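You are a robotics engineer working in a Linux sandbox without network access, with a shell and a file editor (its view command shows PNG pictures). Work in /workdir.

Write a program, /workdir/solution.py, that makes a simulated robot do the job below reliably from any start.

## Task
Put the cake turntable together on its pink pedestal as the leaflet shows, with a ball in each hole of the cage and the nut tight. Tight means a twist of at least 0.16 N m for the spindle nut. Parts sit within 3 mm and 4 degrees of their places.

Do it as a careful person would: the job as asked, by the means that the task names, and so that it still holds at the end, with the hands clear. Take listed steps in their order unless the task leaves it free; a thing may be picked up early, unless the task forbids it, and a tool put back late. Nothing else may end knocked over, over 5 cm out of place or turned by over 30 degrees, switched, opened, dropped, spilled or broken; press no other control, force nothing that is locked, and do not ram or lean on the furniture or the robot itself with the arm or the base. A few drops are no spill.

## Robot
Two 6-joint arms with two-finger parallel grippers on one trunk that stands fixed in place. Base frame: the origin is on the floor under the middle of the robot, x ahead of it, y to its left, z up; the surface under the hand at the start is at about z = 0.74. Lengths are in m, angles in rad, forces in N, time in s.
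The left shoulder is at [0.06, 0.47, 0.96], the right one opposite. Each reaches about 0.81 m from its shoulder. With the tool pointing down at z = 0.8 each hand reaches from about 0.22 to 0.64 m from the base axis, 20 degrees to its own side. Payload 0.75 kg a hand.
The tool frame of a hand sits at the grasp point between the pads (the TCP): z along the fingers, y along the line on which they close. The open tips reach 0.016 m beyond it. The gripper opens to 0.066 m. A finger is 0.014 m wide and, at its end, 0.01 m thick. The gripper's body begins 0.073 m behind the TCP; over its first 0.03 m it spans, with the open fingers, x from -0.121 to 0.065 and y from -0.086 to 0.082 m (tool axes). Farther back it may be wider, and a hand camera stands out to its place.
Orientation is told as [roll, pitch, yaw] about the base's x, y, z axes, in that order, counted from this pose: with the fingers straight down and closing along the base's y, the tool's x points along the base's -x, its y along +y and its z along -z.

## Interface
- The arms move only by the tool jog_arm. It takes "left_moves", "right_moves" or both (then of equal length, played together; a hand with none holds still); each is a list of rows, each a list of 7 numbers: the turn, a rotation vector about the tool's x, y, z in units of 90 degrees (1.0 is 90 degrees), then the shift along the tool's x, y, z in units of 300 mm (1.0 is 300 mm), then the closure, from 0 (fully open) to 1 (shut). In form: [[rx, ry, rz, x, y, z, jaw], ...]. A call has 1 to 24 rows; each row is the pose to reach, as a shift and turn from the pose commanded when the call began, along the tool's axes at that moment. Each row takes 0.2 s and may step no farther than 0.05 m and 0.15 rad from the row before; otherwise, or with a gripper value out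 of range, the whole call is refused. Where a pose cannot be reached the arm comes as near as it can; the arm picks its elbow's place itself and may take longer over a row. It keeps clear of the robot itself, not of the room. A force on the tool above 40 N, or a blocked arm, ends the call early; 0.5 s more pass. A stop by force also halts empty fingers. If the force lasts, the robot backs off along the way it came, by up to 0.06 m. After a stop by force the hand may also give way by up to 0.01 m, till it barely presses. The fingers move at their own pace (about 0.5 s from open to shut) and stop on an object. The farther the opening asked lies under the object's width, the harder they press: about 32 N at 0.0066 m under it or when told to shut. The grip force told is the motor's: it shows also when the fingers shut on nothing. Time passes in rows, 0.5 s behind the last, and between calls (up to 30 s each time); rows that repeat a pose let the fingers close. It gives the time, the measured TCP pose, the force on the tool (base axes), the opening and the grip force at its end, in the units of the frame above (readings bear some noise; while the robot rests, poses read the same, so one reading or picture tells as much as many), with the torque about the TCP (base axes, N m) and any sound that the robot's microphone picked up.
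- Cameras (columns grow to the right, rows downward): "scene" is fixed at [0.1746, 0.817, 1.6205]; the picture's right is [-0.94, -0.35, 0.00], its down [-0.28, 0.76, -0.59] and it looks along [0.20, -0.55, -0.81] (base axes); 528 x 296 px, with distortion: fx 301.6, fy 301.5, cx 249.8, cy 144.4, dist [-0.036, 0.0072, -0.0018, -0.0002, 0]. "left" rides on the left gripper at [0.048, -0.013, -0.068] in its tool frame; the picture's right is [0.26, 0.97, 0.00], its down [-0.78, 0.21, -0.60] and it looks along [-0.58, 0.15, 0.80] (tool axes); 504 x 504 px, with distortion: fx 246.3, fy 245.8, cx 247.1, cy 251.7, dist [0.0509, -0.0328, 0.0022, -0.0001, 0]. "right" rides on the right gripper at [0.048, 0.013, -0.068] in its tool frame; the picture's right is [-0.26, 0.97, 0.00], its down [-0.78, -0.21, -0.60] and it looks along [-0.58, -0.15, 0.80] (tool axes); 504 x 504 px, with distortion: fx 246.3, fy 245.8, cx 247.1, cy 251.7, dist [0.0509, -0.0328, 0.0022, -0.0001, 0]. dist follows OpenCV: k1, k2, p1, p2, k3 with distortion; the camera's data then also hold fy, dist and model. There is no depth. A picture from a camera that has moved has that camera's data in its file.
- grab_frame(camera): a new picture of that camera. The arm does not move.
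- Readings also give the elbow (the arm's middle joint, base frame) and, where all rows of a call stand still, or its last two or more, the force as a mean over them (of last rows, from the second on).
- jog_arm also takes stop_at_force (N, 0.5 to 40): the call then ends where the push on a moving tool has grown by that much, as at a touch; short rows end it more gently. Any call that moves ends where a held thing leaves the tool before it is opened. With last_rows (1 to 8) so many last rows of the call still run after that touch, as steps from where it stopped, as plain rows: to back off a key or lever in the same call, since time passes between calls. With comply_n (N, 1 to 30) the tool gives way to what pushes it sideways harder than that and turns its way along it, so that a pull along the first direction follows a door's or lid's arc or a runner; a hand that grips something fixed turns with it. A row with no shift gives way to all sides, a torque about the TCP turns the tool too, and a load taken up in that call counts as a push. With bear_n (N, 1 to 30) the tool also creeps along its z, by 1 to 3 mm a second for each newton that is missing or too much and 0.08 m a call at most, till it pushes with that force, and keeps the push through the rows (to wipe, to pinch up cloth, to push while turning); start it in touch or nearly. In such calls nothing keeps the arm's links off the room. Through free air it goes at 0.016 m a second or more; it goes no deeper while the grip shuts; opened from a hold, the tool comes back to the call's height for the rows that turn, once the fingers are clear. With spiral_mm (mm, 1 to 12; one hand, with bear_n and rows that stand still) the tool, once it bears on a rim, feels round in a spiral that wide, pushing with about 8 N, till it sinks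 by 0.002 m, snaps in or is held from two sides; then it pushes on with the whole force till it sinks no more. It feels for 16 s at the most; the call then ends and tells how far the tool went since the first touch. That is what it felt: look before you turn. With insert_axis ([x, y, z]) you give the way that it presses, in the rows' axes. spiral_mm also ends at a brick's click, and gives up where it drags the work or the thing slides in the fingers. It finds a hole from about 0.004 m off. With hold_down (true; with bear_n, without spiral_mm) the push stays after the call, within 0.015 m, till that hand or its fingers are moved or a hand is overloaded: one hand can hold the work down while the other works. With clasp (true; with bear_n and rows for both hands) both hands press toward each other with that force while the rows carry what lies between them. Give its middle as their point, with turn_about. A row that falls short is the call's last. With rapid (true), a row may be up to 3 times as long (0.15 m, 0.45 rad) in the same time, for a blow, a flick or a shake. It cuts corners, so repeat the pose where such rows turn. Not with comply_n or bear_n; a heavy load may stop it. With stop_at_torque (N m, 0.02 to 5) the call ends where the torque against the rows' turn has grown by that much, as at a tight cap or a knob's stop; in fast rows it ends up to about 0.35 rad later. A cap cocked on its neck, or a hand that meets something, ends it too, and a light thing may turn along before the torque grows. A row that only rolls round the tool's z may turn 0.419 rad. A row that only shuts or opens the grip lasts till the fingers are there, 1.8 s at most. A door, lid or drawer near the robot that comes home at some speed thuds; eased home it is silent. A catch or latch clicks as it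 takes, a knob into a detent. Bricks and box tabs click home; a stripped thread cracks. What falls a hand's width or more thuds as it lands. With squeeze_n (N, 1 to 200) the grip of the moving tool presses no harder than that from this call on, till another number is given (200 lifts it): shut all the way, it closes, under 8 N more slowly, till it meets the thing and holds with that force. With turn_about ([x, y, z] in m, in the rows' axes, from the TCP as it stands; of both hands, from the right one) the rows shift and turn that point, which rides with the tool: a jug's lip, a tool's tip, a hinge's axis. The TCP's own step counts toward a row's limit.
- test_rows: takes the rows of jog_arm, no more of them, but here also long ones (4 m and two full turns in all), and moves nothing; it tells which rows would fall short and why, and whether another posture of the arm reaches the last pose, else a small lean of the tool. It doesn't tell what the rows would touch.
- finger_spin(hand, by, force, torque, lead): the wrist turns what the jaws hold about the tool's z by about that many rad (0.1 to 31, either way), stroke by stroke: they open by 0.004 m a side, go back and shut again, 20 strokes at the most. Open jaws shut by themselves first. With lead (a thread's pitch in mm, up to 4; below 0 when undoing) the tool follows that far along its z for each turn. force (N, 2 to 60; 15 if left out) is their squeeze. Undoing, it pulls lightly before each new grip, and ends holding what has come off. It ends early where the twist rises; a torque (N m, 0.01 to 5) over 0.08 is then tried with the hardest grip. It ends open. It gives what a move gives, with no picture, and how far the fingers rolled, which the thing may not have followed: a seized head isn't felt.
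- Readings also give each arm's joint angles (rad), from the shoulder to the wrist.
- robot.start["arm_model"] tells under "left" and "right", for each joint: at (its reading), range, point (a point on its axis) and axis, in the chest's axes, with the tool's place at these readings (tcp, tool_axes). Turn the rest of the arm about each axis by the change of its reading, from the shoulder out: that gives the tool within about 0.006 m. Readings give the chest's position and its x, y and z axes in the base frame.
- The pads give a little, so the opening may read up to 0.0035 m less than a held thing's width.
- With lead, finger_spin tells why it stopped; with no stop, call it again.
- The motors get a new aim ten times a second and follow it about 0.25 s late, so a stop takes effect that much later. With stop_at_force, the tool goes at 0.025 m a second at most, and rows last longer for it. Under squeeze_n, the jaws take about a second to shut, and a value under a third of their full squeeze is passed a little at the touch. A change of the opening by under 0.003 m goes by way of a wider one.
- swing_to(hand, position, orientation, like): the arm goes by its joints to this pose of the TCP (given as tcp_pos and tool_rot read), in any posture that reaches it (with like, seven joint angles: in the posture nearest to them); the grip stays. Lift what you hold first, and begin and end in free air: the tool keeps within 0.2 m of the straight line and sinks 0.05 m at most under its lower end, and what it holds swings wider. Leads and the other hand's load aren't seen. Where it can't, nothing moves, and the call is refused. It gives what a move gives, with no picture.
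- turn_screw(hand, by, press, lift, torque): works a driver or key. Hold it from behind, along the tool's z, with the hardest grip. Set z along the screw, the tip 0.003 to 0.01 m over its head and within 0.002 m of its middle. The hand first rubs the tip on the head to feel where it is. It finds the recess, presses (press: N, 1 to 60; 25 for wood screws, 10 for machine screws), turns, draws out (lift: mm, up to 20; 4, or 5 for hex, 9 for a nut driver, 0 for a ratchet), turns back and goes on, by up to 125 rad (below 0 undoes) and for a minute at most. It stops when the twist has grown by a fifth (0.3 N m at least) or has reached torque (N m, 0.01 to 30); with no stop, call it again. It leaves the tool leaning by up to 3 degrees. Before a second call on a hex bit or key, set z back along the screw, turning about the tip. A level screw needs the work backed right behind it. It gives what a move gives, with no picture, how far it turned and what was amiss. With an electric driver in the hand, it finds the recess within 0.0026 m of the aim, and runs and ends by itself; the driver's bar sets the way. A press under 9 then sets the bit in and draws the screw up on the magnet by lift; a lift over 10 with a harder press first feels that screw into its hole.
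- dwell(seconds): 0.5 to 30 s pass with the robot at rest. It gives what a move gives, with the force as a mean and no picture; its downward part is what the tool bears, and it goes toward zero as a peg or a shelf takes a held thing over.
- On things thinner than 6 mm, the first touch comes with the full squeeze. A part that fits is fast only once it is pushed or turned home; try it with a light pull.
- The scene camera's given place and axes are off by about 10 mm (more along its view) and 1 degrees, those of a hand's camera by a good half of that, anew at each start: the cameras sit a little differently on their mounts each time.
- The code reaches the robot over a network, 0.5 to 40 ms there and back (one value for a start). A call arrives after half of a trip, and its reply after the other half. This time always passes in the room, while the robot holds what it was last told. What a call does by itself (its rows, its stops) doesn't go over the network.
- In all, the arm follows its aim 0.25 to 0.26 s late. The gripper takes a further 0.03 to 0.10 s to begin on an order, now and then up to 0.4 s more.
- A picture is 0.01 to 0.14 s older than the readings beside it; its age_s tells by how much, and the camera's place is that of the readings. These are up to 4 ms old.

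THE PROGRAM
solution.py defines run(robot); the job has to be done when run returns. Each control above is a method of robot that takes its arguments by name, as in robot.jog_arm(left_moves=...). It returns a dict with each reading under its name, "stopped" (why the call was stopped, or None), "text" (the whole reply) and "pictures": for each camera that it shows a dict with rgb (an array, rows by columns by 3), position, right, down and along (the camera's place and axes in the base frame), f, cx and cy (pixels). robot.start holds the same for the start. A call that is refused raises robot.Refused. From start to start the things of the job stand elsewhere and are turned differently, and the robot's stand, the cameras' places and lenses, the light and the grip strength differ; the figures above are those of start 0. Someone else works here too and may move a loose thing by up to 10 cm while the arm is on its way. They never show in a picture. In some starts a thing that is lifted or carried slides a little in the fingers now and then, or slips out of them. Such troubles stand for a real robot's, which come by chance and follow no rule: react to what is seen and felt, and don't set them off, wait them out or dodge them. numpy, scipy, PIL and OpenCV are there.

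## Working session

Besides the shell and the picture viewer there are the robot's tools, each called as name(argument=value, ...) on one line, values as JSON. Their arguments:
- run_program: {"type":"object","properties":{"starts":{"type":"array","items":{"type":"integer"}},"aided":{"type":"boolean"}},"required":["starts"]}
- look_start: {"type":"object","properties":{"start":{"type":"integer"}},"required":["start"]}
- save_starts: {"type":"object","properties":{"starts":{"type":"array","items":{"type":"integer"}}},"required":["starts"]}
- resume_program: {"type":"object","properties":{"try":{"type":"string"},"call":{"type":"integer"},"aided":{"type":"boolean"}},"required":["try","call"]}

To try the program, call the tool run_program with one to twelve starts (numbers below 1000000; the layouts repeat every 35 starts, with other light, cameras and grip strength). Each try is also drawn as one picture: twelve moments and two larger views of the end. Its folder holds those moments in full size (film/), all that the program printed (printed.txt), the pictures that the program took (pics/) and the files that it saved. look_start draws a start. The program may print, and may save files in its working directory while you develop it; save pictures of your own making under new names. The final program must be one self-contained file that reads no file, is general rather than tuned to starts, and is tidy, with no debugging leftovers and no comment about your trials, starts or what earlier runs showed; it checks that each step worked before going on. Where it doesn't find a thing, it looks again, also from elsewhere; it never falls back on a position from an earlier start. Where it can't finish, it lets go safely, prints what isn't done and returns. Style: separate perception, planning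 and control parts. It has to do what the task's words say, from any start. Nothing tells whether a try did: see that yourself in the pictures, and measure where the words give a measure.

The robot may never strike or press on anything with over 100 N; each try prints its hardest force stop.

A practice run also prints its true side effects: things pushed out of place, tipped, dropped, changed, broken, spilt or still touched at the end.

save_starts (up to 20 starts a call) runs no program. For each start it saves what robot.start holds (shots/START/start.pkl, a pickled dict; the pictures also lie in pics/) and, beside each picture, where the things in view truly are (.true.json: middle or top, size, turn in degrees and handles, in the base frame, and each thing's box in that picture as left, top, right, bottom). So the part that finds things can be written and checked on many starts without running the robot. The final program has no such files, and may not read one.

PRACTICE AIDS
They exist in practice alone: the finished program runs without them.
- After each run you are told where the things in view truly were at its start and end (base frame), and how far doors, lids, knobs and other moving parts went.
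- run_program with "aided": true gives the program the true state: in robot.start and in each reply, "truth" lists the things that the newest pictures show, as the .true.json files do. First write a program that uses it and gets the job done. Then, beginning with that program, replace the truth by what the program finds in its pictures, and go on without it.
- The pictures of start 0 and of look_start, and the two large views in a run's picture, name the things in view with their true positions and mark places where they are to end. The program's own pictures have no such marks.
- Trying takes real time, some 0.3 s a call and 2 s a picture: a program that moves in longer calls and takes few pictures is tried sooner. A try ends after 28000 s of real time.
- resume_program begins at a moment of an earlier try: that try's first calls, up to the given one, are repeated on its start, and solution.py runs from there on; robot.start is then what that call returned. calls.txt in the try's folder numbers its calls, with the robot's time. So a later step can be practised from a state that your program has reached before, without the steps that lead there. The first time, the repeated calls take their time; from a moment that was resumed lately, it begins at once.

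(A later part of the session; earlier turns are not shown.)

```bash
cd /workdir; cat dev/rec.py dev/lib.py dev/mk.sh dev/ed.py dev/off3.py dev/vf.py
```

```text
# ---------------------------------------------------------------- dev harness
import pickle as _pk, time as _tm, traceback as _tb
class Recorder:
    def __init__(s,robot):
        s._r=robot; s.start=robot.start; s.Refused=robot.Refused; s.calls=[('start',{},s._pack(robot.start))]
    def _pack(s,r):
        r=dict(r)
        if r.get('pictures'): r['pictures']={k:{**v,'rgb':cv2.imencode('.png',v['rgb'],[cv2.IMWRITE_PNG_COMPRESSION,1])[1]} for k,v in r['pictures'].items()}
        return r
    def __getattr__(s,n):
        def f(**kw):
            r=getattr(s._r,n)(**kw); s.calls.append((n,kw,s._pack(r))); return r
        return f
    def note(s,tag,**kw): s.calls.append(('note',tag,kw))
    def save(s): _pk.dump(s.calls,open('log.pkl','wb'))
import sys,pickle,cv2,numpy as np
sys.path.insert(0,'/workdir'); sys.path.insert(0,'/workdir/dev')
np.set_printoptions(precision=2,suppress=True,linewidth=200)
from sheet import sheet
def unpack(r):
    if r.get('pictures'): r=dict(r); r['pictures']={k:{**v,'rgb':cv2.imdecode(v['rgb'],1)} for k,v in r['pictures'].items()}
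    return r
def load(run): return pickle.load(open(f'/workdir/runs/{run}/log.pkl','rb'))
def shots(run): return [(kw['camera'],unpack(r)['pictures'][kw['camera']]) for n,kw,r in load(run) if n=='grab_frame']
#!/bin/bash
# dev/mk.sh [LAST] [RUN CK] [extra file]
cd /workdir; R=None; [ -n "$2" ] && [ "$2" != "-" ] && R="('$2',$3)"
(cat src/*.py dev/rec.py; echo "RESUME=$R; LAST=${1:-99}"; cat dev/harness.py; [ -n "$4" ] && cat $4) > solution.py
cd /tmp && python3 -c "import sys; sys.path.insert(0,'/workdir'); import solution"; date +%T
G,P,C,D,J=['/workdir/src/'+x for x in ('a_geometry.py','b_perception.py','c_planning.py','d_control.py','e_job.py')]
def sub(f,a,b):
    s=open(f).read(); assert s.count(a)==1,(f,s.count(a),a); open(f,'w').write(s.replace(a,b))
def block(f,start,end,new):
    s=open(f).read(); a=s.index(start); b=s.index(end,a+1) if end else len(s); open(f,'w').write(s[:a]+new+s[b:])
from t8 import *
import pickle as _pk
exec(''.join(open(f).read() for f in sorted(glob.glob('/workdir/src/[de]_*.py'))))
def ck(run,k=1):
    class U(_pk.Unpickler):
        def persistent_load(s,i): return None if i=='robot' else SH[i[1:]] if i[0]=='S' else globals()[i[1:]]
    return U(open(f'/workdir/runs/{run}/ck{k}.pkl','rb')).load()
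def frame(job,s,things=None):
    pl={t.shape.name:t.spot for t in things or job.room.things if t.shape in (PEDESTAL,CAGE,DISC)}
    A=np.array([where(s,n)[0][:2] for n in pl]); B=np.array([v[:2] for v in pl.values()]); a,b=A-A.mean(0),B-B.mean(0)
    th=np.arctan2((a[:,0]*b[:,1]-a[:,1]*b[:,0]).sum(),(a*b).sum()); R=rot_z(th); return pose(np.r_[B.mean(0),0]-R@np.r_[A.mean(0),0],R)
SURV=[(f'014_start{s}',s) for s in (7,27,15,9,13,28)]+[(f'012_start{s}',s) for s in (0,2,5,31)]
# vf.py RUN:CALL[:W[:gamma]] ... -> view/a.png : pictures with the fits that followed
from off2 import *
SH={v.name:v for v in list(globals().values()) if isinstance(v,Shape)}
_C={}
def pics(run):
    if run in _C: return _C[run]
    L=load(run); st=unpack(L[0][2]); out={}; n=-1; last=st; cur=None
    base=0
    try: base=int(open(f'/workdir/runs/{run}/dev.txt').readline().split()[0])
    except Exception: pass
    for name,kw,r in L:
        if name=='note':
            if cur is not None and kw=='fit': cur['fits'].append(r)
            continue
        n+=1
        if name=='grab_frame': cur=out[n+base]=dict(hand=kw['camera'],shot=r,last=last,fits=[])
        elif 'time' in r: last=r
    _C[run]=out; return out
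def getpic(run,call):
    O=pics(run); e=O[call]; h=e['hand']; s=-1 if h=='left' else 1
    shot=unpack(e['shot'])['pictures'][h]
    cam=Camera(shot,Kinematics([.06,-.47*s,.96],s),np.delete(e['last'][h+'_joint angles'],2))
    f=e['fits'][0] if e['fits'] else next((x['fits'][0] for x in O.values() if x['fits'] and x['hand']==h),None)
    if f: cam.mount=cam.by_fingers=f['mount']; cam.gains=f['gains']; cam.chain.errors=f['errors']; cam.told=f['told']
    p=Picture(cam,shot,e['last'][h+'_width']); p.fits=[(SH[f['name']],p.place@f['rel'],f) for f in e['fits'] if f['name'] in SH]; p.truth=e['shot'].get('truth'); return p
if __name__=='__main__':
    ims=[]; size=int(__import__('os').environ.get('SZ',450))
    for a in sys.argv[1:]:
        a=a.split(':'); p=getpic(a[0],int(a[1])); w=float(a[2]) if len(a)>2 else 504; g=float(a[3]) if len(a)>3 else .8
        c=(252,252) if w>=500 or not p.fits else px(p,p.fits[0][1][:3,3]+p.fits[0][0].height/2*UP)
        if len(a)>5: c=(float(a[4]),float(a[5]))
        items=[] if g<0 else [(s,pl,(0,255,0)) for s,pl,_ in p.fits]
        im=zoom(p,items,c,w,size,abs(g)); cv2.putText(im,a[0][-8:]+':'+a[1],(4,14),0,.45,(0,255,255)); ims.append(im)
    n=min(len(ims),int(__import__('os').environ.get('NC',3)))
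    while len(ims)%n: ims.append(0*ims[0])
    cv2.imwrite('/workdir/view/a.png',np.vstack([np.hstack(ims[i:i+n]) for i in range(0,len(ims),n)]))
```

```bash
cd /workdir; cat dev/harness.py; grep -n "STEP\|!!" runs/027_start39/dev.txt | tail -30; ls -la runs/027_start39 | head -30; df -h /workdir | tail -1
```

```text
import io as _io, sys as _sys
_SH={v.name:v for v in list(globals().values()) if isinstance(v,Shape)}
class _P(_pk.Pickler):
    def persistent_id(s,o):
        if isinstance(o,Shape) and _SH.get(o.name) is o: return 'S'+o.name
        if isinstance(o,Recorder): return 'robot'
        if isinstance(o,type) and globals().get(o.__name__) is o and o.__module__==Job.__module__: return 'C'+o.__name__
def _dump(job,f):
    job.room.sightings=[]
    for a in job.hands.arms: a.reply={k:v for k,v in a.reply.items() if k!='pictures'}
    _P(open(f,'wb')).dump(job)
def _load(f,robot):
    class U(_pk.Unpickler):
        def persistent_load(s,i): return robot if i=='robot' else _SH[i[1:]] if i[0]=='S' else globals()[i[1:]]
    return U(open(f,'rb')).load()
_LOG=open('dev.txt','w') if 'runs' in __import__('os').getcwd() or 1 else None
_R=[None]
def _say(*a):
    r=_R[0]; n=r.base+sum(c[0]!='note' for c in r.calls)-1 if r else 0
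    print(n,*[np.round(x*1e3,1).tolist() if isinstance(x,np.ndarray) else round(x,3) if isinstance(x,float) else x for x in a],file=_LOG,flush=True)
_fit0=fit
def fit(shape,guess,pictures,doubt,*a,**k):
    f=_fit0(shape,guess,pictures,doubt,*a,**k)
    if _R[0] and _R[0].on and len(pictures)==1:
        _say('  fit',shape.name,f.place[:3,3],'moved',f.place[:3,3]-guess[:3,3],'tilt',f.place[:2,2],float(f.share),f.count) if shape.name not in('holes',"platter's side",'socket') or len(k)+len(a)==1 and doubt[0]==.003 else 0
        p=pictures[0]; _R[0].note('fit',name=shape.name,count=f.count,shape=(shape.bodies,shape.edges,shape.walls) if shape.name=='turntable' else None,rel=inv(p.place)@f.place,guess=inv(p.place)@guess,share=f.share,mount=p.camera.mount,gains=p.camera.gains,errors=p.camera.chain.errors,told=p.camera.told)
    return f
_move0=Arm.move
def _move(s,*t,**k):
    r=_move0(s,*t,**k)
    if _R[0].on: _say(' ',s.hand[0],'move',t[-1][:3,3],'lean %.2f'%np.arccos(min(1,-t[-1][2,2])),'miss',s.tool[:3,3]-t[-1][:3,3],'w %.1f'%(s.width*1e3),r or '')
    return r
Arm.move=_move
_open0=Arm.set_opening
def _open(s,w,*a,**k):
    r=_open0(s,w,*a,**k); _say(' ',s.hand[0],'jaw',w,'w %.1f'%(s.width*1e3),s.reply[s.hand+'_grasp_force'],r or ''); return r
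Arm.set_opening=_open
_held0=fit_held
def fit_held(shape,held,picture):
    h=_held0(shape,held,picture); _say('  held',shape.name,*((h[:3,3],h[:3,2],'at',(picture.tool@h)[:3,3],(picture.tool@h)[:2,2]) if h is not None else ['NONE'])); return h
_rough0=roughness
def roughness(p,s):
    r=_rough0(p,s); print(' r %s'%(r if r is None else round(r,2)),end='',file=_LOG); return r
_roll0=Arm.roll
def _roll(s,*a,**k):
    r=_roll0(s,*a,**k); _say('  roll %.3f -> %.3f wind %.2f'%(a[0],s.joints[5],s.wind_up),s.reply[s.hand+'_ft_torque'][2],s.tool[:3,3],'w %.1f'%(s.width*1e3),s.reply['stopped'] or ''); return r
_nudge0=Arm.nudge
def _nudge(s,by):
    _nudge0(s,by); _say('  nudge',by,s.tool[:3,3])
Arm.nudge=_nudge
Arm.roll=_roll
_print=print
def print(*a,**k):
    if 'file' not in k and a and str(a[0]).startswith('Trouble'): _say('!!',*a); _sys.exc_info()[0] in (Trouble,None) or _say(_tb.format_exc()); a=('[%d]'%(_R[0].base+sum(c[0]!='note' for c in _R[0].calls)-1),a[0][9:70]); k={'end':' '}
    _print(*a,**k)
def run(robot):
    robot=_R[0]=Recorder(robot); robot.base=0; robot.on=False; first=0
    try:
        if RESUME:
            job=_load(f'/workdir/runs/{RESUME[0]}/ck{RESUME[1]}.pkl',robot); first=RESUME[1]+(RESUME[0]<'027'); job.hands.__dict__.setdefault('searches',0); robot.base=job.ncall
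        else: job=Job(robot)
        for k,(name,step) in list(enumerate(job.steps()))[first:LAST]:
            job.ncall=robot.base+sum(c[0]!='note' for c in robot.calls)-1; robot.on=k>0
            _dump(job,f'ck{k}.pkl'); _say('STEP',k,name); t0=_tm.process_time(); ok=job.persist(step); _say('cpu',_tm.process_time()-t0)
            if k==0:
                for t in job.room.things: _say(t.shape.name,t.spot)
            if not ok: print('FAILED',k,name); break
        else:
            job.ncall=robot.base+sum(c[0]!='note' for c in robot.calls)-1; _dump(job,f'ck{k+1}.pkl'); _say('STEP',k+1); print('ok',k)
        if LAST>20: job.persist(job.withdraw)
    except Exception: print(_tb.format_exc()[-600:])
    robot.save()
1:0 STEP 0 finding the parts
19:44 STEP 1 bringing the pedestal within reach
21:44 STEP 2 the bush
55:72 STEP 3 the cage
86:96 STEP 4 ball 1
124:114 STEP 5 ball 2
176:155 STEP 6 ball 3
228:196 STEP 7 ball 4
280:237 STEP 8 ball 5
326:272 STEP 9 ball 6
372:307 STEP 10 a ball in each hole
382:309 STEP 11 the disc
430:351 STEP 12 starting the nut
482:397 STEP 13 tightening the nut
725:637 STEP 14 the platter
759:669 !! Trouble: the platter does not go over the hub.
782:690 !! Trouble: the platter is not where it was.
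788:698 !! Trouble: the platter is not where it was.
794:706 !! Trouble: the platter is not where it was.
800:714 !! Trouble: the platter is not where it was.
816:742 !! Trouble: the platter is not where it was.
833:771 !! Trouble: the platter is not where it was.
850:800 !! Trouble: the platter is not where it was.
total 1648
drwxr-xr-x  2 agent agent    4096 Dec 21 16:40 .
drwxr-xr-x 75 agent agent    4096 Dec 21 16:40 ..
-rw-r--r--  1 agent agent   16516 Jan  1  1970 calls.txt
-rw-r--r--  1 agent agent    5872 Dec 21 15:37 ck0.pkl
-rw-r--r--  1 agent agent   10084 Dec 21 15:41 ck1.pkl
-rw-r--r--  1 agent agent   10091 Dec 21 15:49 ck10.pkl
-rw-r--r--  1 agent agent   10092 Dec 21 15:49 ck11.pkl
-rw-r--r--  1 agent agent   10098 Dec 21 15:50 ck12.pkl
-rw-r--r--  1 agent agent   10092 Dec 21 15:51 ck13.pkl
-rw-r--r--  1 agent agent   10096 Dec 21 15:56 ck14.pkl
-rw-r--r--  1 agent agent   10084 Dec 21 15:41 ck2.pkl
-rw-r--r--  1 agent agent   10085 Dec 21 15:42 ck3.pkl
-rw-r--r--  1 agent agent   10094 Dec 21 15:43 ck4.pkl
-rw-r--r--  1 agent agent   10091 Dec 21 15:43 ck5.pkl
-rw-r--r--  1 agent agent   10097 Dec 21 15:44 ck6.pkl
-rw-r--r--  1 agent agent   10098 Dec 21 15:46 ck7.pkl
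-rw-r--r--  1 agent agent   10093 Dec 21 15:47 ck8.pkl
-rw-r--r--  1 agent agent   10095 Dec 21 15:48 ck9.pkl
-rw-r--r--  1 agent agent   60442 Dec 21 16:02 dev.txt
-rw-r--r--  1 agent agent 1304486 Jan  1  1970 film.png
-rw-r--r--  1 agent agent     339 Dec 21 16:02 printed.txt
-rw-r--r--  1 agent agent  103422 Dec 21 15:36 solution.py
/dev/vda        252G  3.3G   78G   5% /
```

```bash
cd /workdir; sed -n 1,400p src/b_perception.py
```

```text
# ======================================================================================================
# Perception
# ======================================================================================================

class Shape:
    """A part as the camera sees it: edges and round bodies about an origin in the middle of its foot.

    Bodies are cylinders (radius, bottom, top). A cue names the colour on the inner side of an outline;
    a hint names what must show near the part's middle for a spot to be worth a closer look.
    """

    def __init__(self, name, bodies=(), hint=None):
        self.name, self.bodies, self.hint = name, list(bodies), hint
        self.edges, self.walls, self.sphere = [], [], 0.0

    def edge(self, points, tangents, faces, cue, crease):
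        """Edge points between two faces; they show as an outline, or also as a crease."""
        spread = [np.broadcast_to(np.array(item, float), np.shape(points)) for item in (points, tangents, *faces)]
        self.edges.append((*spread, cue, crease))
        return self

    def rim(self, radius, height, lid=1, cue=None, crease=False, hole=False, at=(0, 0), count=None):
        around = compass(count or int(np.clip(radius * 1500, 20, 96)))
        return self.edge(np.r_[at, height] + radius * around, np.cross(UP, around),
                         (-around if hole else around, lid * UP), cue, crease)

    def drum(self, radius, bottom, top, cue=None, **options):
        if top - bottom > 0.6 * radius and not options:
            self.walls.append((radius, bottom, top, cue))
        return self.rim(radius, top, 1, cue, **options).rim(radius, bottom, -1, cue, **options)

    def bore(self, radius, height, at=(0, 0)):
        return self.rim(radius, height, crease=True, hole=True, at=at)

    def plate(self, radius, bottom, top, cue):
        return self.rim(radius, top, 1, cue, crease=True).rim(radius, bottom, -1, cue)

    def line(self, start, end, outward, cue=None, count=16):
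        points = np.linspace(start, end, count)
        return self.edge(points, unit(points[-1] - points[0]), (outward, outward), cue, None)

    def ball(self, radius):
        self.sphere = radius
        return self

    def add(self, other, lift=0.0):
        """Takes in the edges of another part that stands higher by the lift."""
        self.edges += [(points + lift * UP, *rest) for points, *rest in other.edges]
        self.walls += [(radius, bottom + lift, top + lift, cue) for radius, bottom, top, cue in other.walls]
        return self

    def outline(self, eye, every=1):
        """Yields points, unit steps outward across the sight line, which points show, and the cue."""
        eye = eye[..., None, :]
        for points, tangents, first, second, cue, crease in self.edges:
            points, tangents, first, second = (item[::every] for item in (points, tangents, first, second))
            sight = eye - points
            faces = (sight * first).sum(-1) > 0, (sight * second).sum(-1) > 0
            across = unit(np.cross(tangents, sight))
            across *= np.sign((across * (first + second)).sum(-1, keepdims=True) + 1e-9)
            shows = faces[0] | faces[1] if crease else faces[0] ^ faces[1]
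            yield points + 0 * sight, across, shows | (crease is None), cue
        for radius, bottom, top, cue in self.walls:
            heights = np.linspace(bottom, top, int((top - bottom) / 0.0025) + 2)[1:-1][::every]
            graze = np.arccos(np.minimum(1, radius / (norm(eye[..., :2], axis=-1) + 1e-9)))
            angles = np.arctan2(eye[..., 1], eye[..., 0]) + graze * np.repeat([1, -1], len(heights))
            across = np.stack([np.cos(angles), np.sin(angles), 0 * angles], -1)
            yield radius * across + np.tile(heights, 2)[:, None] * UP, across, graze + 0 * angles > 0.2, cue
        if self.sphere:
            sight, around = eye - self.sphere * UP, compass(32 // every)
            level = unit(np.cross(sight, [0.02, 0.03, 1.0]))
            across = around[:, :1] * level + around[:, 1:2] * np.cross(unit(sight), level)
            reach = self.sphere / np.sqrt(1 - self.sphere ** 2 / (sight ** 2).sum(-1, keepdims=True))
            yield self.sphere * UP + reach * across, across, np.ones(across.shape[:-1], bool), None

    def hides(self, points, eye, shrink=0.0006):
        """Which points lie behind one of the bodies."""
        sight, hidden = eye - points, np.zeros(points.shape[:-1], bool)
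        climb = np.where(abs(sight[..., 2]) < 1e-9, 1e-9, sight[..., 2])
        nearest = -(points[..., :2] * sight[..., :2]).sum(-1) / ((sight[..., :2] ** 2).sum(-1) + 1e-12)
        for radius, bottom, top in self.bodies:
            ends = np.clip([(height - points[..., 2]) / climb for height in (bottom + shrink, top - shrink)], 0, 1)
            passing = points[..., :2] + np.clip(nearest, ends.min(0), ends.max(0))[..., None] * sight[..., :2]
            hidden |= (ends[0] != ends[1]) & (norm(passing, axis=-1) < radius - shrink)
        return hidden

    def turned_over(self, place):
        return place @ pose(self.height * UP, rot_y(np.pi))

    @property
    def radius(self):
        return max((body[0] for body in self.bodies), default=0.15)

    @property
    def height(self):
        return max((body[2] for body in self.bodies), default=0.0)


# Heights above the pedestal's foot.
RACE, DISC_SEAT, PLATTER_SEAT, HUB_TOP, SHOULDER = 0.0543, 0.0733, 0.0786, 0.0943, 0.095
NUT_SEAT, NUT_START, THREAD_TOP = 0.0975, 0.1057, 0.109
PITCH = 0.00125
CAGE_PLATE, POCKETS = 0.008, 0.047 * compass(6)
SKIRT, SOCKET_DEPTH, RIM = 0.025, 0.034, np.array([-0.11, 0.0, 0.032])
TRAY_FLOOR, TRAY_RIM, TRAY_HALF, POST_SPOT = 0.004, 0.012, np.array([0.17, 0.14]), np.array([0.045, 0.0, 0.004])
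LEAFLET_HALF, LEAFLET_TOP = 0.21, np.array([0.193, 0.0, 0.265])
WORK_AREA = np.array([[0.2, -0.55], [0.78, 0.95]])

BASE = Shape("base").rim(0.085, 0.0078, cue="pink", crease=True)
PEDESTAL = Shape("pedestal", [(0.085, 0, 0.0078), (0.0645, 0.047, RACE), (0.005, RACE, THREAD_TOP)])
PEDESTAL.add(BASE).rim(0.06425, RACE, cue="grey", crease=True)
BUSH = Shape("bush", [(0.009, 0, 0.041)], "brass").drum(0.009, 0.0005, 0.0402, "yellow")
CAGE = Shape("cage", [(0.064, 0.003, CAGE_PLATE), (0.0147, 0, 0.018)]).plate(0.064, 0.003, CAGE_PLATE, "green")
CAGE_HOLES = Shape("holes", CAGE.bodies).add(CAGE)
for pocket in POCKETS:
    CAGE_HOLES.bore(0.0101, CAGE_PLATE, pocket[:2])
CAGE.bore(0.0095, 0.018)
BALL = Shape("ball", [(0.0095, 0, 0.019)], "glint").ball(0.0095)
DISC = Shape("disc", [(0.064, 0, 0.0053), (0.02, 0.0053, 0.021)]).drum(0.064, 0, 0.0053, "dark").bore(0.0094, 0.021)
NUT = Shape("nut", [(0.014, 0, 0.0115), (0.0122, 0.0115, 0.013)], "brass").drum(0.0137, 0.001, 0.0114, "yellow")
NUT.bore(0.0042, 0.013)
PLATTER = Shape("platter", [(0.0343, 0, SKIRT), (0.11, SKIRT, 0.039)]).rim(0.11, 0.039, cue="white", crease=True)
SOCKET = Shape("socket", [(0.0343, 0, SOCKET_DEPTH), (0.11, SOCKET_DEPTH, 0.039)])
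SOCKET.rim(0.0343, 0, -1, crease=True).walls.append((0.0343, 0, SKIRT, None))
PLATTER_SIDE = Shape("platter's side", SOCKET.bodies).add(SOCKET)
PLATTER_SIDE.rim(0.11, 0.039, crease=True, count=300).rim(0.11, SKIRT, -1, crease=True, count=240)
POST = Shape("post", [(0.02, 0, 0.06)])


def tray_shape():
    shape = Shape("tray")
    for normal in compass(4):
        middle, along = np.r_[TRAY_HALF, 0] * normal + TRAY_RIM * UP, np.r_[TRAY_HALF - 0.025, 0] * np.cross(UP, normal)
        shape.line(middle - along, middle + along, normal, "grey", 24)
    return shape


def leaflet_shape():
    half = np.array([0, LEAFLET_HALF, 0])
    shape = Shape("leaflet").line(-half, half, -LEAFLET_TOP, "white", 40)
    return shape.line(half, half + LEAFLET_TOP / 2, half, "white").line(-half, LEAFLET_TOP / 2 - half, -half, "white")


TRAY, LEAFLET = tray_shape(), leaflet_shape()

FINGER_TIP, FINGER_FRONT, FINGER_BACK = 0.0152, 0.008, -0.0016


def finger_corners(side, width):
    """A finger's two corners at the tip, and the ways in which its outline runs back from them."""
    near, far = (np.array([x, side * width / 2, FINGER_TIP]) for x in (FINGER_FRONT, FINGER_BACK))
    return near, far, np.array([0.209, side * 0.414, -1]), np.array([-0.350, side * 0.0953, -1])


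def fingers_shape(width):
    shape = Shape("fingers")
    for side in (1, -1):
        near, far, near_way, far_way = finger_corners(side, width)
        back = near + [0, side * 0.0026, 0]
        shape.line(0.85 * near + 0.15 * far, 0.15 * near + 0.85 * far, [0, -side, 1], "dark", 8)
        shape.line(far + 0.003 * far_way, far + 0.05 * far_way, [-1, -side, 0], "dark", 24)
        shape.line(back + 0.003 * near_way, back + 0.036 * near_way, [1, side * 0.3, 1], "dark", 20)
    return shape


@dataclass(eq=False)
class Thing:
    """Something in the room, where it was last seen, and whether it is built into the turntable."""
    shape: Shape
    place: np.ndarray
    fitted: bool = False

    @property
    def spot(self):
        return self.place[:3, 3]

    @property
    def lying(self):
        return self.place[2, 2] < 0.5

    def hides(self, points, eye):
        inward = inv(self.place)
        return self.shape.hides(apply(inward, points), apply(inward, eye), -0.0015)

    def distance(self, points, footprint=False):
        """How far the points are from it, or from the ground that it takes up."""
        x, y, z = np.moveaxis(apply(inv(self.place), points), -1, 0)
        if self.shape is LEAFLET:
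            slope = unit(LEAFLET_TOP)
            return np.max([z * slope[0] - x * slope[2], abs(y) - LEAFLET_HALF, z - LEAFLET_TOP[2]], 0)
        if self.shape is TRAY:
            beyond = np.stack([abs(x), abs(y)], -1) - TRAY_HALF
            outside = norm(np.maximum(beyond, 0), axis=-1) + np.minimum(beyond.max(-1), 0)
            rim = np.maximum(abs(outside + 0.004) - 0.004, z - TRAY_RIM)
            return rim if footprint else np.minimum(rim, np.maximum(outside, z - TRAY_FLOOR + 0.004))
        if footprint:
            return np.hypot(x, y) - self.shape.bodies[0][0]
        gaps = [(np.hypot(x, y) - radius, np.maximum(bottom - z, z - top)) for radius, bottom, top in self.shape.bodies]
        return np.min([np.hypot(*np.maximum(gap, 0)) + np.minimum(np.maximum(*gap), 0) for gap in gaps], 0)


def sample(image, pixels):
    flat = np.asarray(pixels, np.float32).reshape(-1, 2)
    rows = np.concatenate([flat, np.zeros((256 - len(flat) % 256, 2), np.float32)]).reshape(-1, 256, 2)
    values = cv2.remap(image, rows, None, cv2.INTER_LINEAR, borderMode=cv2.BORDER_REPLICATE)
    return values.reshape(-1, *image.shape[2:])[:len(flat)].reshape(pixels.shape[:-1] + image.shape[2:])


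class Camera:
    """A hand's camera: its lens, where it truly sits on the hand, and its colour cast."""

    WOOD = np.array([1.0, 0.775, 0.5])

    def __init__(self, shot, chain, joints):
        self.chain = chain
        self.focus, self.centre = np.array([shot["f"], shot["fy"]]), np.array([shot["cx"], shot["cy"]])
        self.distortion = np.array(shot["dist"], float)
        self.told = inv(chain.forward(joints)) @ self.place_of(shot)
        self.mount = self.by_fingers = self.told
        self.gains = np.ones(3, np.float32)

    @staticmethod
    def place_of(shot):
        axes = np.array([shot["right"], shot["down"], shot["along"]]).T
        return pose(shot["position"], Rotation.from_matrix(axes).as_matrix())

    def project(self, points):
        depth = np.maximum(points[..., 2], 1e-4)
        x, y = points[..., 0] / depth, points[..., 1] / depth
        k1, k2, p1, p2, k3 = self.distortion
        square = np.minimum(x * x + y * y, 2.5)
        radial = 1 + square * (k1 + square * (k2 + square * k3))
        radial, mixed = radial + 2 * np.clip(p1 * y + p2 * x, -0.1, 0.1), square[..., None] * [p2, p1]
        return (np.stack([x * radial, y * radial], -1) + mixed) * self.focus + self.centre

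    def balance(self, images):
        """Sets the gains so that the table's wood has the same hue in every light."""
        colours = np.concatenate([image[:220:4, ::4].reshape(-1, 3) for image in images]).astype(float)
        colours = colours[(colours[:, 0] > 50) & (colours[:, 0] < 245)]
        hues = colours / colours[:, :1]
        wood = (hues[:, 2] < 0.72 * hues[:, 1]) & (hues[:, 2] > 0.15) & (hues[:, 1] > 0.5) & (hues[:, 1] < 0.9)
        if wood.sum() > 200:
            self.gains = (self.WOOD / np.median(hues[wood], 0)).astype(np.float32)


class Picture:
    """A picture of a hand's camera, with the arm's posture and what the hand itself covers."""

    def __init__(self, camera, shot, width):
        self.camera, self.raw, self.width = camera, shot["rgb"], width
        self.joints = camera.chain.inverse(camera.place_of(shot) @ inv(camera.told))
        self.forget()

    def forget(self):
        """Drops what was worked out with an earlier calibration."""
        self.layers = {}

    @property
    def tool(self):
        return self.camera.chain.true_pose(self.joints)

    @property
    def place(self):
        return self.tool @ self.camera.mount

    def layer(self, name):
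        """The colours, a colour cue, or the pixels in which the room cannot be seen."""
        if name not in self.layers:
            self.layers[name] = np.float32(self.covered() if name == "covered" else self.tint(name))
        return self.layers[name]

    def tint(self, name):
        if name == "colour":
            return cv2.GaussianBlur(self.raw.astype(np.float32) * self.camera.gains, (0, 0), 0.7)
        colour = self.layer("colour")
        red, green, blue = cv2.split(colour)
        light = (red + green + blue) / 3 + 8
        if name == "pink":
            return np.clip(((red + blue) / 2 - green) / light * 5, 0, 1)
        if name == "green":
            return np.log(np.maximum(green - np.maximum(red, blue), 0) + 0.1 * light + 3) * 0.7
        if name == "yellow":
            glare = np.clip(np.minimum(np.minimum(red, green / self.camera.gains[1]) - 215, green - blue) / 20, 0, 1)
            return np.maximum(3 * glare, 5 * (np.minimum(green, red * 0.95) - blue) / (green + 6))
        if name == "brass":
            return cv2.dilate(self.layer("yellow"), np.ones((15, 15))) > 2.5
        if name == "glint":
            peaks = cv2.morphologyEx(np.log(light), cv2.MORPH_TOPHAT, np.ones((11, 11)))
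            return cv2.dilate(peaks, np.ones((21, 21))) > 0.12
        if name == "grey":
            return np.clip(1.4 - (red - np.minimum(green, blue)) / light * 3, 0, 1)
        if name == "white":
            return 2 * np.log(blue + 8)
        return -2 * np.log(light)

    def covered(self):
        mask = np.ones(self.raw.shape[:2], np.uint8)
        mask[4:-4, 4:-4] = 0
        for side in (1, -1):
            near, far, near_way, far_way = finger_corners(side, self.width)
            back = near + [0, side * 0.0026, 0]
            chain = [far + length * far_way for length in (0.075, 0.06, 0.04, 0.02, 0)] + [near]
            chain += [back + length * near_way for length in (0, 0.015, 0.03)]
            pixels = self.camera.project(apply(inv(self.camera.mount), np.array(chain)))
            edge = np.sign(pixels[-1, 0] - pixels[5, 0]) * 2000
            rise = min(0, (pixels[-1, 1] - pixels[-2, 1]) / abs(pixels[-1, 0] - pixels[-2, 0]))
            corners = [pixels[-1] + [edge, 2000 * rise], [edge, 2000], [pixels[0, 0], 2000]]
            cv2.fillPoly(mask, [np.int32(np.vstack([pixels, corners]).round())], 1)
        return cv2.dilate(mask, np.ones((7, 7), np.uint8))

    def clear(self, pixels):
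        return sample(self.layer("covered"), pixels) < 0.5

    def trace(self, pixels, normals, cue, reach):
        """How far along each normal the best edge lies, in pixels, and whether there is one."""
        steps = np.arange(-reach - 2, reach + 2.01, 0.5)
        lines = pixels[:, None] + steps[:, None] * normals[:, None]
        colours, steps = sample(self.layer("colour"), lines), steps[4:-4]
        slope = norm(colours[:, 5:-3] - colours[:, 3:-5], axis=2)
        score = slope / np.sqrt(colours[:, 4:-4].mean(2) + 10) * np.exp(-0.7 * (steps / reach) ** 2)
        if cue:
            level = sample(self.layer(cue), lines)
            score *= np.clip(3 * (level[:, :-8] - level[:, 8:]) - 0.15, 0, 1)
        score[:, 1:-1] *= (slope[:, 1:-1] >= slope[:, 2:]) & (slope[:, 1:-1] > slope[:, :-2])
        score[:, [0, -1]] = 0
        rows, best = np.arange(len(pixels)), np.clip(score.argmax(1), 1, len(steps) - 2)
        before, peak, after = (slope[rows, best + step] for step in (-1, 0, 1))
        fine = np.clip(0.25 * (before - after) / np.minimum(before - 2 * peak + after, -1e-6), -0.5, 0.5)
        return steps[best] + fine, score[rows, best] > 0.3


@dataclass
class Fit:
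    """Where a shape was found; the share of its visible outline that lies on edges tells how surely."""
    place: np.ndarray
    count: int
    visible: int
    weight: np.ndarray

    @property
    def share(self):
        return self.count / max(self.visible, 1)


WIDE = (12, 8, 5, 3, 2, 2)  # how many pixels away a fit seeks its edges, round by round


def measure(shape, place, picture, reach, blockers):
    """The outline's misses in pixels, how they change with the shape's pose, and which have an edge."""
    relative = inv(picture.place) @ place
    eye, parts = inv(relative)[:3, 3], [(np.zeros(0), np.zeros((0, 6)), np.zeros(0, bool))]
    for points, across, shows, cue in shape.outline(eye):
        pixels = picture.camera.project(apply(relative, points))
        shows = shows & (bool(shape.sphere) | ~shape.hides(points, eye))
        if shape.name != "fingers":
            shows &= picture.clear(pixels)
        for blocker in blockers:
            shows &= ~blocker.hides(apply(place, points), apply(place, eye))
        if not shows.any():
            continue
        points, across, pixels = points[shows], across[shows], pixels[shows]
        moved = picture.camera.project(apply(relative, points[:, None] + 1e-5 * np.eye(3)))
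        flow = (moved - pixels[:, None]) / 1e-5
        along = np.einsum("ni,nij->nj", np.cross(across, eye - points), flow)
        normals = unit(along[:, ::-1] * [1, -1])
        normals *= np.sign(np.einsum("ni,nij,nj->n", across, flow, normals))[:, None]
        pull = np.einsum("nij,nj->ni", flow, normals)
        misses, found = picture.trace(pixels, normals, cue, reach)
        parts.append((misses, np.c_[pull, np.cross(points, pull)], found))
    return [np.concatenate(column) for column in zip(*parts)]


def fit(shape, guess, pictures, doubt, reaches=(8, 5, 3, 2), blockers=()):
    """Moves the shape from a guess, uncertain by doubt in its own six axes, onto the pictures' edges."""
    place, prior = guess, np.diag(1 / np.square(doubt))
    for reach in reaches:
        misses, slopes, found = map(np.concatenate, zip(*(measure(shape, place, picture, reach, blockers)
                                                          for picture in pictures)))
        drift, step = untwist(inv(guess) @ place), np.zeros(6)
        for scale in reach * np.array([1, 0.5, 0.3, 0.2, 0.2]):
            trust = found / (1 + ((misses - slopes @ step) / scale) ** 2) / max(1, reach / 2) ** 2
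            weight = slopes.T @ (slopes * trust[:, None])
            step = np.linalg.solve(weight + prior, slopes.T @ (trust * misses) - prior @ drift)
        place = place @ twist(step)
    hits = found & (abs(misses - slopes @ step) < 0.8)
    return Fit(place, int(hits.sum()), len(hits), weight)


def outline_likeness(shape, picture, spots, rotation):
    """For each spot: how well the colours on both sides of the outline fit, and how much of it shows."""
    place = picture.place
    eyes, inward = np.float32((place[:3, 3] - spots) @ rotation), np.float32(rotation.T @ place[:3, :3])
    total, seen, whole = np.zeros((3, len(spots)))
    for points, across, shows, cue in shape.outline(eyes, 2):
        sight, offset = points - eyes[:, None], across * (0.002 if shape.radius < 0.03 else 0.007)
        inner, outer = (picture.camera.project((sight + way * offset) @ inward) for way in (-1, 1))
        clear = shows & picture.clear(inner) & picture.clear(outer)
        if cue:
```

```bash
cd /workdir; sed -n 400,735p src/b_perception.py
```

```text
        if cue:
            contrast = sample(picture.layer(cue), inner) - sample(picture.layer(cue), outer)
            total += (np.clip(contrast / 0.7, -1, 1) * clear).sum(1)
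            seen, whole = seen + clear.sum(1), whole + shows.sum(1)
    return total / np.maximum(seen, 1), seen / np.maximum(whole, 1)


def ball_rings(picture, spots, rings, count):
    """Pixels on rings about each ball; the inner ones follow the core, in which it mirrors the room."""
    inward, radius = inv(picture.place), BALL.sphere
    sight = apply(inward, spots + radius * UP)
    level, middle = unit(np.cross(sight, [0, 1, 0])), picture.camera.project(sight)
    axes = [(picture.camera.project(sight + radius * way) - picture.camera.project(sight - radius * way)) / 2
            for way in (level, np.cross(unit(sight), level))]
    rise = picture.camera.project(apply(inward, spots + 1.2 * radius * UP)) - middle
    rings = np.array(rings)[:, None, None]
    around = np.einsum("rai,inj->nraj", rings * compass(count)[:, :2], np.array(axes))
    return middle[:, None, None] + around + rise[:, None, None] * (rings < 0.8)


def ball_likeness(shape, picture, spots, rotation):
    """A steel ball shows as a grey core with a glint, closed all round and not part of any bright line."""
    pixels = ball_rings(picture, spots, (0.15, 0.35, 0.55, 0.75, 0.95, 1.2, 1.5), 16)
    colours = sample(picture.layer("colour"), pixels) + 8
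    logs, light = np.log(colours), np.log(colours.mean(-1))
    blue, core = logs[..., 2] - logs[..., 0], np.sort(light[:, :3].reshape(len(spots), -1))
    peak = core[:, -3:].mean(1)

    def line_through(rings):
        return rings.max(1).reshape(-1, 2, 8).min(1).max(1)

    glint = np.minimum(peak - np.maximum(core[:, :24].mean(1), np.sort(light[:, 3])[:, -5]), 0.6)
    closed = np.log(np.sort(norm(np.diff(logs[:, 1:6], axis=1), axis=-1).sum(1))[:, :3].mean(1) + 0.05)
    lone = np.clip(peak - line_through(light[:, 4:6]), -0.2, 0.5)
    grey = np.clip(blue[:, :3].mean((1, 2)) - line_through(blue[:, 5:]), -0.2, 0.4)
    tinted = np.minimum(abs(logs[:, :3] @ [-0.5, 1, -0.5]).mean((1, 2)), 0.2)
    shade = np.clip(np.median(light[:, 5:], (1, 2)) - np.median(light[:, 3:5], (1, 2)), -0.3, 0.2)
    score = 0.4 * glint + 0.37 * closed + 1.15 * lone + 0.65 * grey - 5.5 * tinted + shade + 0.04
    if np.median(norm(spots - picture.place[:3, 3], axis=1)) < 0.18:
        rim = np.log(sample(picture.layer("colour"), ball_rings(picture, spots, (0.9, 1.05, 1.2), 32)) + 8)
        steps = norm(np.diff(rim, axis=1), axis=-1)
        score = 0.4 * score + 0.8 * np.clip(10 * steps[:, 0] - 15 * steps[:, 1], -0.3, 1).mean(1)
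    return np.maximum(score, 0), picture.clear(pixels).mean((1, 2)) ** 3


def roughness(picture, spot):
    """How mottled a pocket looks: a ball mirrors the room, the bare race is plain. None if it is hidden."""
    pixels = ball_rings(picture, spot[None] - 0.002 * UP, (0.15, 0.3, 0.45, 0.6), 16).reshape(-1, 2)
    colours = sample(picture.layer("colour"), pixels)
    steel = colours[:, 1] < 1.15 * np.maximum(colours[:, 0], colours[:, 2])
    if not picture.clear(pixels).all() or steel.sum() < 25:
        return None
    light, plane = np.log(colours[steel].mean(1) + 8), np.c_[pixels - pixels.mean(0), np.ones(len(pixels))][steel]
    return np.median(abs(light - plane @ np.linalg.lstsq(plane, light, rcond=None)[0]))


def votes(shape, picture, middles, rotation, things):
    """For each place of a part's middle: how like it the picture looks there, and how much that counts."""
    place, (scores, counts) = picture.place, np.zeros((2, len(middles)))
    ranges = norm(middles - place[:3, 3], axis=1)
    pixels = picture.camera.project(apply(inv(place), middles))
    keep = np.flatnonzero((abs(pixels - picture.camera.centre) < 290).all(1) & (ranges < 0.52))
    if shape.hint:
        keep = keep[picture.clear(pixels[keep])]
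    for thing in things:
        keep = keep[~thing.hides(middles[keep], place[:3, 3])]
    counts[keep] = 1 / np.maximum(ranges[keep], 0.2) ** 2
    if shape.hint:
        keep = keep[sample(picture.layer(shape.hint), pixels[keep]) > 0.5]
    likeness = ball_likeness if shape.sphere else outline_likeness
    for some in (keep[first:first + 8000] for first in range(0, len(keep), 8000)):
        scores[some], showing = likeness(shape, picture, middles[some] - shape.height / 2 * rotation[:, 2], rotation)
        counts[some] *= showing * (showing > 0.4)
    return scores * (counts > 0), counts


def search(shape, pictures, level, things=(), around=None, least=0.25, rotation=np.eye(3)):
    """Places where the pictures together show such a part, as (score, pose), best first.

    The level is the height of the part's lowest point; around is a middle and how far from it to look."""
    low, high = WORK_AREA if around is None else (around[0][:2] - around[1], around[0][:2] + around[1])
    step = 0.008 if shape.radius > 0.03 else 0.002 if (high - low).max() > 0.05 else 0.001
    level += shape.height / 2 if rotation[2, 2] > 0.5 else shape.radius
    grid = np.stack(np.meshgrid(*map(np.arange, low, high, [step] * 2), level), -1)[:, :, 0]
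    free = np.ones(grid.shape[:2], bool)
    for thing in things:
        free &= thing.distance(grid) > 0.6 * min(shape.radius, shape.height / 2)
    scores, (total, weights) = np.zeros(free.shape), np.zeros((2, free.sum()))
    for picture in pictures:
        scores[free], counts = votes(shape, picture, grid[free], rotation, things)
        if shape.hint and len(pictures) > 1:  # the pictures may disagree by some millimetres
            scores = cv2.dilate(scores, cv2.getStructuringElement(cv2.MORPH_ELLIPSE, (5, 5))) * free
        total, weights = total + scores[free] * counts, weights + counts
    spots, scores, found = grid[free] - shape.height / 2 * rotation[:, 2], total / (weights + 2), []
    while len(found) < 12 and len(spots) and scores.max() > least:
        near = norm(spots - spots[scores.argmax()], axis=1) < 1.7 * shape.radius + 0.003
        crest = np.maximum(scores - 0.8 * scores.max(), 0) * near
        found.append((scores.max(), pose(crest @ spots / crest.sum(), rotation)))
        scores[near] = -1
    return found


def calibrate_mount(camera, pictures):
    """Finds where the camera sits on the hand from the outline of the open fingers."""
    still = Picture.__new__(Picture)
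    still.camera, still.joints, still.width = camera, pictures[0].joints, pictures[0].width
    still.raw, still.layers = np.sort([picture.raw for picture in pictures], 0)[len(pictures) * 3 // 4], {}
    shape, camera.mount = fingers_shape(still.width), camera.told
    fits = [fit(shape, still.tool @ pose(offset), [still], [0.006] * 3 + [0.008] * 3, (30, 20, 12, 7, 4, 3, 2, 2))
            for offset in [(0, 0, 0), (0.008, 0, 0), (-0.008, 0, 0), (0, 0, 0.01), (0, 0, -0.01)]]
    best = max(fits, key=lambda found: found.count)
    camera.mount = camera.by_fingers = inv(best.place) @ still.tool @ camera.told
    return best


def sight(shape, picture, level):
    """A large part in one picture, fitted so loosely that the arm's errors do not matter; or None."""
    best = None
    for _, guess in search(shape, [picture], level)[:2]:
        found = fit(shape, guess, [picture], [0.02, 0.02, 0.015, 0.07, 0.07, 1e-4], WIDE)
        fair = found.place[2, 2] > 0.98 and abs(found.place[2, 3] - level) < 0.04
        if fair and found.share > 0.72 and found.count > 55 and (best is None or found.count > best.count):
            best = found
    return best


def calibrate_arms(cameras, sightings, levels, slack=0.0006):
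    """Finds the joints' errors that make all sightings of the large parts agree.

    A sighting is a picture, a shape, its pose in the camera's frame, and the weight of that pose.
    Returns where the parts stand.
    """
    size = 18 * len(cameras)
    shapes = list(dict.fromkeys(shape for _, shape, _, _ in sightings))
    spots = [np.median([(picture.place @ seen)[:3, 3] for picture, other, seen, _ in sightings if other is shape], 0)
             for shape in shapes]
    start = np.r_[np.zeros(size), np.ravel([[*spot[:2], levels[shape][0]] for shape, spot in zip(shapes, spots)])]
    doubt = np.r_[np.tile(np.repeat([0.01, 0.045, 0.003, 0.005, slack, 0.002], 3), len(cameras)),
                  np.ravel([[0.1, 0.1, levels[shape][1]] for shape in shapes])]
    noise = np.diag(np.square([0.0003, 0.0003, 0.0004, 0.003, 0.003]))
    whiten = [inv(np.linalg.cholesky(inv(weight[:5, :5] + np.eye(5)) + noise)) for *_, weight in sightings]
    backs = [inv(seen) for _, _, seen, _ in sightings]

    def misses(values):
        arms = dict(zip(cameras, values[:size].reshape(-1, 18)))
        places, views, rows = values[size:].reshape(-1, 3), {}, []
        for (picture, shape, _, _), back, scale in zip(sightings, backs, whiten):
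            if picture not in views:
                camera, own = picture.camera, arms[picture.camera]
                views[picture] = inv(camera.chain.true_pose(picture.joints, own[:12]) @ twist(own[12:]) @ camera.by_fingers)
            error = back @ views[picture]
            rows.append(scale @ np.r_[apply(error, places[shapes.index(shape)]), -error[1, 2], error[0, 2]])
        return np.array(rows)

    values, trust = start, np.ones(len(sightings))
    for limit in (40, 12, 5, 3):
        values = least_squares(lambda x: np.r_[(misses(x) * trust[:, None]).ravel(), (x - start) / doubt], values,
                               x_scale=doubt, method="lm", max_nfev=3 * len(values)).x
        bad = norm(misses(values), axis=1)
        trust = 1 / (1 + (bad / limit) ** 2)
    for camera, own in zip(cameras, values[:size].reshape(-1, 18)):
        camera.chain.errors, camera.mount = own[:12], twist(own[12:]) @ camera.by_fingers
    return dict(zip(shapes, values[size:].reshape(-1, 3)))


def floor_at(spot, things):
    """The height of the table or tray under a spot."""
    trays = [thing for thing in things if thing.shape is TRAY]
    on_tray = any((abs(apply(inv(tray.place), spot)[:2]) < TRAY_HALF).all() for tray in trays)
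    return TABLE + TRAY_FLOOR * on_tray


def fit_held(shape, held, picture):
    """A part's pose between the fingers, or None if the picture does not show it there."""
    if shape is PLATTER:
        found = fit_pinched(held, picture)
    else:
        tilt = 1e-4 if shape is BALL else 0.06
        found = fit(shape, picture.tool @ held, [picture], [0.002, 0.002, 0.002, tilt, tilt, 1e-4], WIDE)
    return inv(picture.tool) @ found.place if found.share > 0.45 else None


def fit_pinched(held, picture):
    """The platter may have drooped or swung about the pinch; its socket tells the right fit from the near ones."""
    pinch, droop, options = pose(RIM), np.arcsin(held[2, 2]), []
    for change, swing in [(0, 0), *itertools.product(np.arange(0, 0.5, 0.05) - droop, (-0.07, 0, 0.07))]:
        guess = held @ pinch @ pose(rotation=rot_y(change) @ rot_z(swing)) @ inv(pinch) @ pose(rotation=rot_z(-swing))
        found = fit(PLATTER_SIDE, picture.tool @ guess, [picture], [0.005] * 3 + [0.06, 0.06, 1e-4], WIDE)
        socket = fit(SOCKET, found.place, [picture], [1e-5] * 6, (2,))
        options.append((found.share + socket.share + 0.1 * (not options), found))
    return max(options, key=lambda option: option[0])[1]


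class Room:
    """The things on the table, as the pictures have shown them."""

    LANDMARKS = {PEDESTAL: (TABLE, 0.0003), CAGE: (TABLE + TRAY_FLOOR, 0.002), DISC: (TABLE + TRAY_FLOOR, 0.002),
                 PLATTER: (TABLE + 0.017, 0.02)}  # the height of each one's foot, and how sure that is
    LIKENESS = {BALL: 0.46, BUSH: 0.56, NUT: 0.56}  # the least score that makes a spot worth a visit

    def __init__(self):
        self.things, self.sightings, self.false_spots = [], [], []
        self.filled = [False] * len(POCKETS)

    def loose(self, shape):
        return [thing for thing in self.things if thing.shape is shape and not thing.fitted]

    def built_in(self, shape):
        return next((thing for thing in self.things if thing.shape is shape and thing.fitted), None)

    def besides(self, *things):
        return [thing for thing in self.things if thing not in things]

    def on_axis(self, height):
        return self.built_in(PEDESTAL).spot + height * UP

    def pocket(self, index):
        return apply(self.built_in(CAGE).place, POCKETS[index])

    def note_landmarks(self, pictures):
        for picture, (shape, (level, _)) in itertools.product(pictures, self.LANDMARKS.items()):
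            found = sight(shape, picture, level)
            if found:
                self.sightings.append((picture, shape, inv(picture.place) @ found.place, found.weight))

    def sighted(self, shape):
        """Roughly where a landmark has been seen, or None."""
        spots = [(picture.place @ seen)[:3, 3] for picture, other, seen, _ in self.sightings if other is shape]
        return np.median(spots, 0) if spots else None

    def furnish(self, cameras, pictures):
        """Calibrates the arms on the landmarks, then finds all the rest in the pictures."""
        spots = calibrate_arms(cameras, self.sightings, self.LANDMARKS)
        self.things = [Thing(shape, pose(spot), shape is PEDESTAL) for shape, spot in spots.items()]
        for picture in pictures:
            picture.forget()
        for shape, count, around in ((LEAFLET, 1, (np.array([0.7, 0.2]), np.array([0.2, 0.4]))), (TRAY, 2, None)):
            for _, guess in search(shape, pictures, TABLE, around=around, least=0.45)[:count]:
                found = fit(shape, guess, pictures, [0.01, 0.01, 1e-4, 1e-4, 1e-4, 0.05], blockers=self.things)
                self.things.append(Thing(shape, found.place))
        for shape in (PLATTER, DISC, CAGE, BUSH, NUT):
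            if not self.loose(shape):
                self.find(shape, pictures)
        for tray, platter in itertools.product(self.loose(TRAY), self.loose(PLATTER)):
            if norm(tray.spot - platter.spot) < 0.2:
                self.things.append(Thing(POST, tray.place @ pose(POST_SPOT)))
        self.find(BALL, pictures, most=len(POCKETS))

    def find(self, shape, pictures, around=None, most=1, fallen=False):
        """Searches the pictures for loose parts of a kind; a bush that has fallen may lie on its side."""
        others = [thing for thing in self.things if not (shape is PLATTER and thing.shape is POST)]
        stances = [(TABLE + 0.002, np.eye(3))] + [(TABLE + 0.03, np.eye(3))] * (shape is PLATTER)
        if fallen and shape is BUSH:
            stances += [(TABLE + 0.002, rot_z(turn) @ rot_y(np.pi / 2)) for turn in np.arange(12) * np.pi / 12]
        least = self.LIKENESS.get(shape, 0.4)
        options = [(score - 0.1 * sum(norm(place[:3, 3] - spot) < 0.01 for spot in self.false_spots), place)
                   for level, rotation in stances
                   for score, place in search(shape, pictures, level, others, around, least, rotation)]
        for score, place in sorted(options, key=lambda option: -option[0])[:most]:
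            if shape.radius > 0.03:
                place = fit(shape, place, pictures, [0.006, 0.006, 0.004, 0.02, 0.02, 1e-4], blockers=others).place
            else:
                place[2, 3] += floor_at(place[:3, 3], self.things) - TABLE - 0.002
            if score > least:
                self.things.append(Thing(shape, place))

    def refit(self, thing, picture, height_doubt=0.001):
        """Measures a part anew from close by; False if it is not there."""
        shape, place, reaches = thing.shape, thing.place, WIDE
        doubt = [0.003, 0.003, height_doubt, 10 * height_doubt, 10 * height_doubt, 1e-4]
        if thing.lying:
            doubt = [height_doubt, 0.004, 0.004, 0.15, 1e-3, 1e-4]
        elif shape.radius < 0.03:
            reaches = (5, 3, 2, 2)
            if not thing.fitted:
                spots = search(shape, [picture], thing.spot[2], around=(thing.spot, 0.012), least=0.45)
                if not spots:
                    return False
                place = spots[0][1]
        if shape is not BALL:
            found = fit(shape, place, [picture], doubt, reaches, self.besides(thing))
            if found.share < 0.45 or found.count < 10:
                return False
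            place = found.place
        thing.place = place
        return True

    def stack_shape(self):
        """The turntable as far as it is built: its base and the topmost wide part show best."""
        stack = [(thing.shape, thing.spot[2] - self.on_axis(0)[2]) for thing in self.things
                 if thing.fitted and thing.shape is not BALL]
        shape = Shape("turntable", [(radius, bottom + lift, top + lift)
                                    for part, lift in stack for radius, bottom, top in part.bodies])
        part, lift = max((item for item in stack if item[0].radius > 0.03), key=lambda item: item[1])
        return shape.add(part) if part is PEDESTAL else shape.add(BASE).add(part, lift)

    def move_stack(self, spot):
        shift = spot - self.on_axis(0)
        for thing in self.things:
            if thing.fitted:
                thing.place = shifted(thing.place, shift)

    def refit_stack(self, picture, blockers=()):
        """Measures the turntable anew if enough of it shows; False if it is plainly not where it was."""
        others = [thing for thing in self.things if not thing.fitted or thing.shape is BALL] + list(blockers)
        found = fit(self.stack_shape(), pose(self.on_axis(0)), [picture], [0.003, 0.003, 0.0015, 0.01, 0.01, 1e-4],
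                    WIDE, others)
        if found.count >= 20 and found.share > 0.45:
            self.move_stack(apply(found.place, HUB_TOP * UP) - HUB_TOP * UP)
        return found.share > 0.25 or found.visible < 30

    def find_stack(self, pictures):
        shape = self.stack_shape()
        for _, guess in search(shape, pictures, TABLE, around=(self.on_axis(0), 0.15), least=0.3)[:1]:
            self.move_stack(fit(shape, guess, pictures, [0.006, 0.006, 0.001, 0.005, 0.005, 1e-4]).place[:3, 3])

    def inspect_cage(self, picture, blockers=()):
        """Finds how the cage is turned and which of its pockets hold a ball; False if it does not show."""
        cage, eye = self.built_in(CAGE), picture.place[:3, 3]
        balls = [thing for thing in self.things if thing.shape is BALL and thing.fitted]
        blockers = [self.built_in(BUSH), self.built_in(PEDESTAL), *blockers]
        fits = [fit(CAGE_HOLES, pose(cage.spot, cage.place[:3, :3] @ rot_z(turn)), [picture],
                    [0.003, 0.003, 0.001, 0.01, 0.01, 0.08], blockers=blockers) for turn in np.arange(-3, 4) * 0.15]
        found = max(fits, key=lambda option: option.count)
        if found.share < 0.45 or found.count < 30:
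            return False
        self.move_stack(found.place[:3, 3] - RACE * UP)
        cage.place = pose(cage.spot, rot_z(np.arctan2(found.place[1, 0], found.place[0, 0])))
        for index in range(len(POCKETS)):
            rough = roughness(picture, self.pocket(index))
            core = self.pocket(index) + 0.008 * UP + 0.005 * compass(6)
            if rough is not None and not any(blocker.hides(core, eye).any() for blocker in blockers):
                self.filled[index] = bool(rough > 0.12)
        self.things = self.besides(*balls) + [Thing(BALL, pose(self.pocket(index)), True)
                                              for index in np.flatnonzero(self.filled)]
        return True
```

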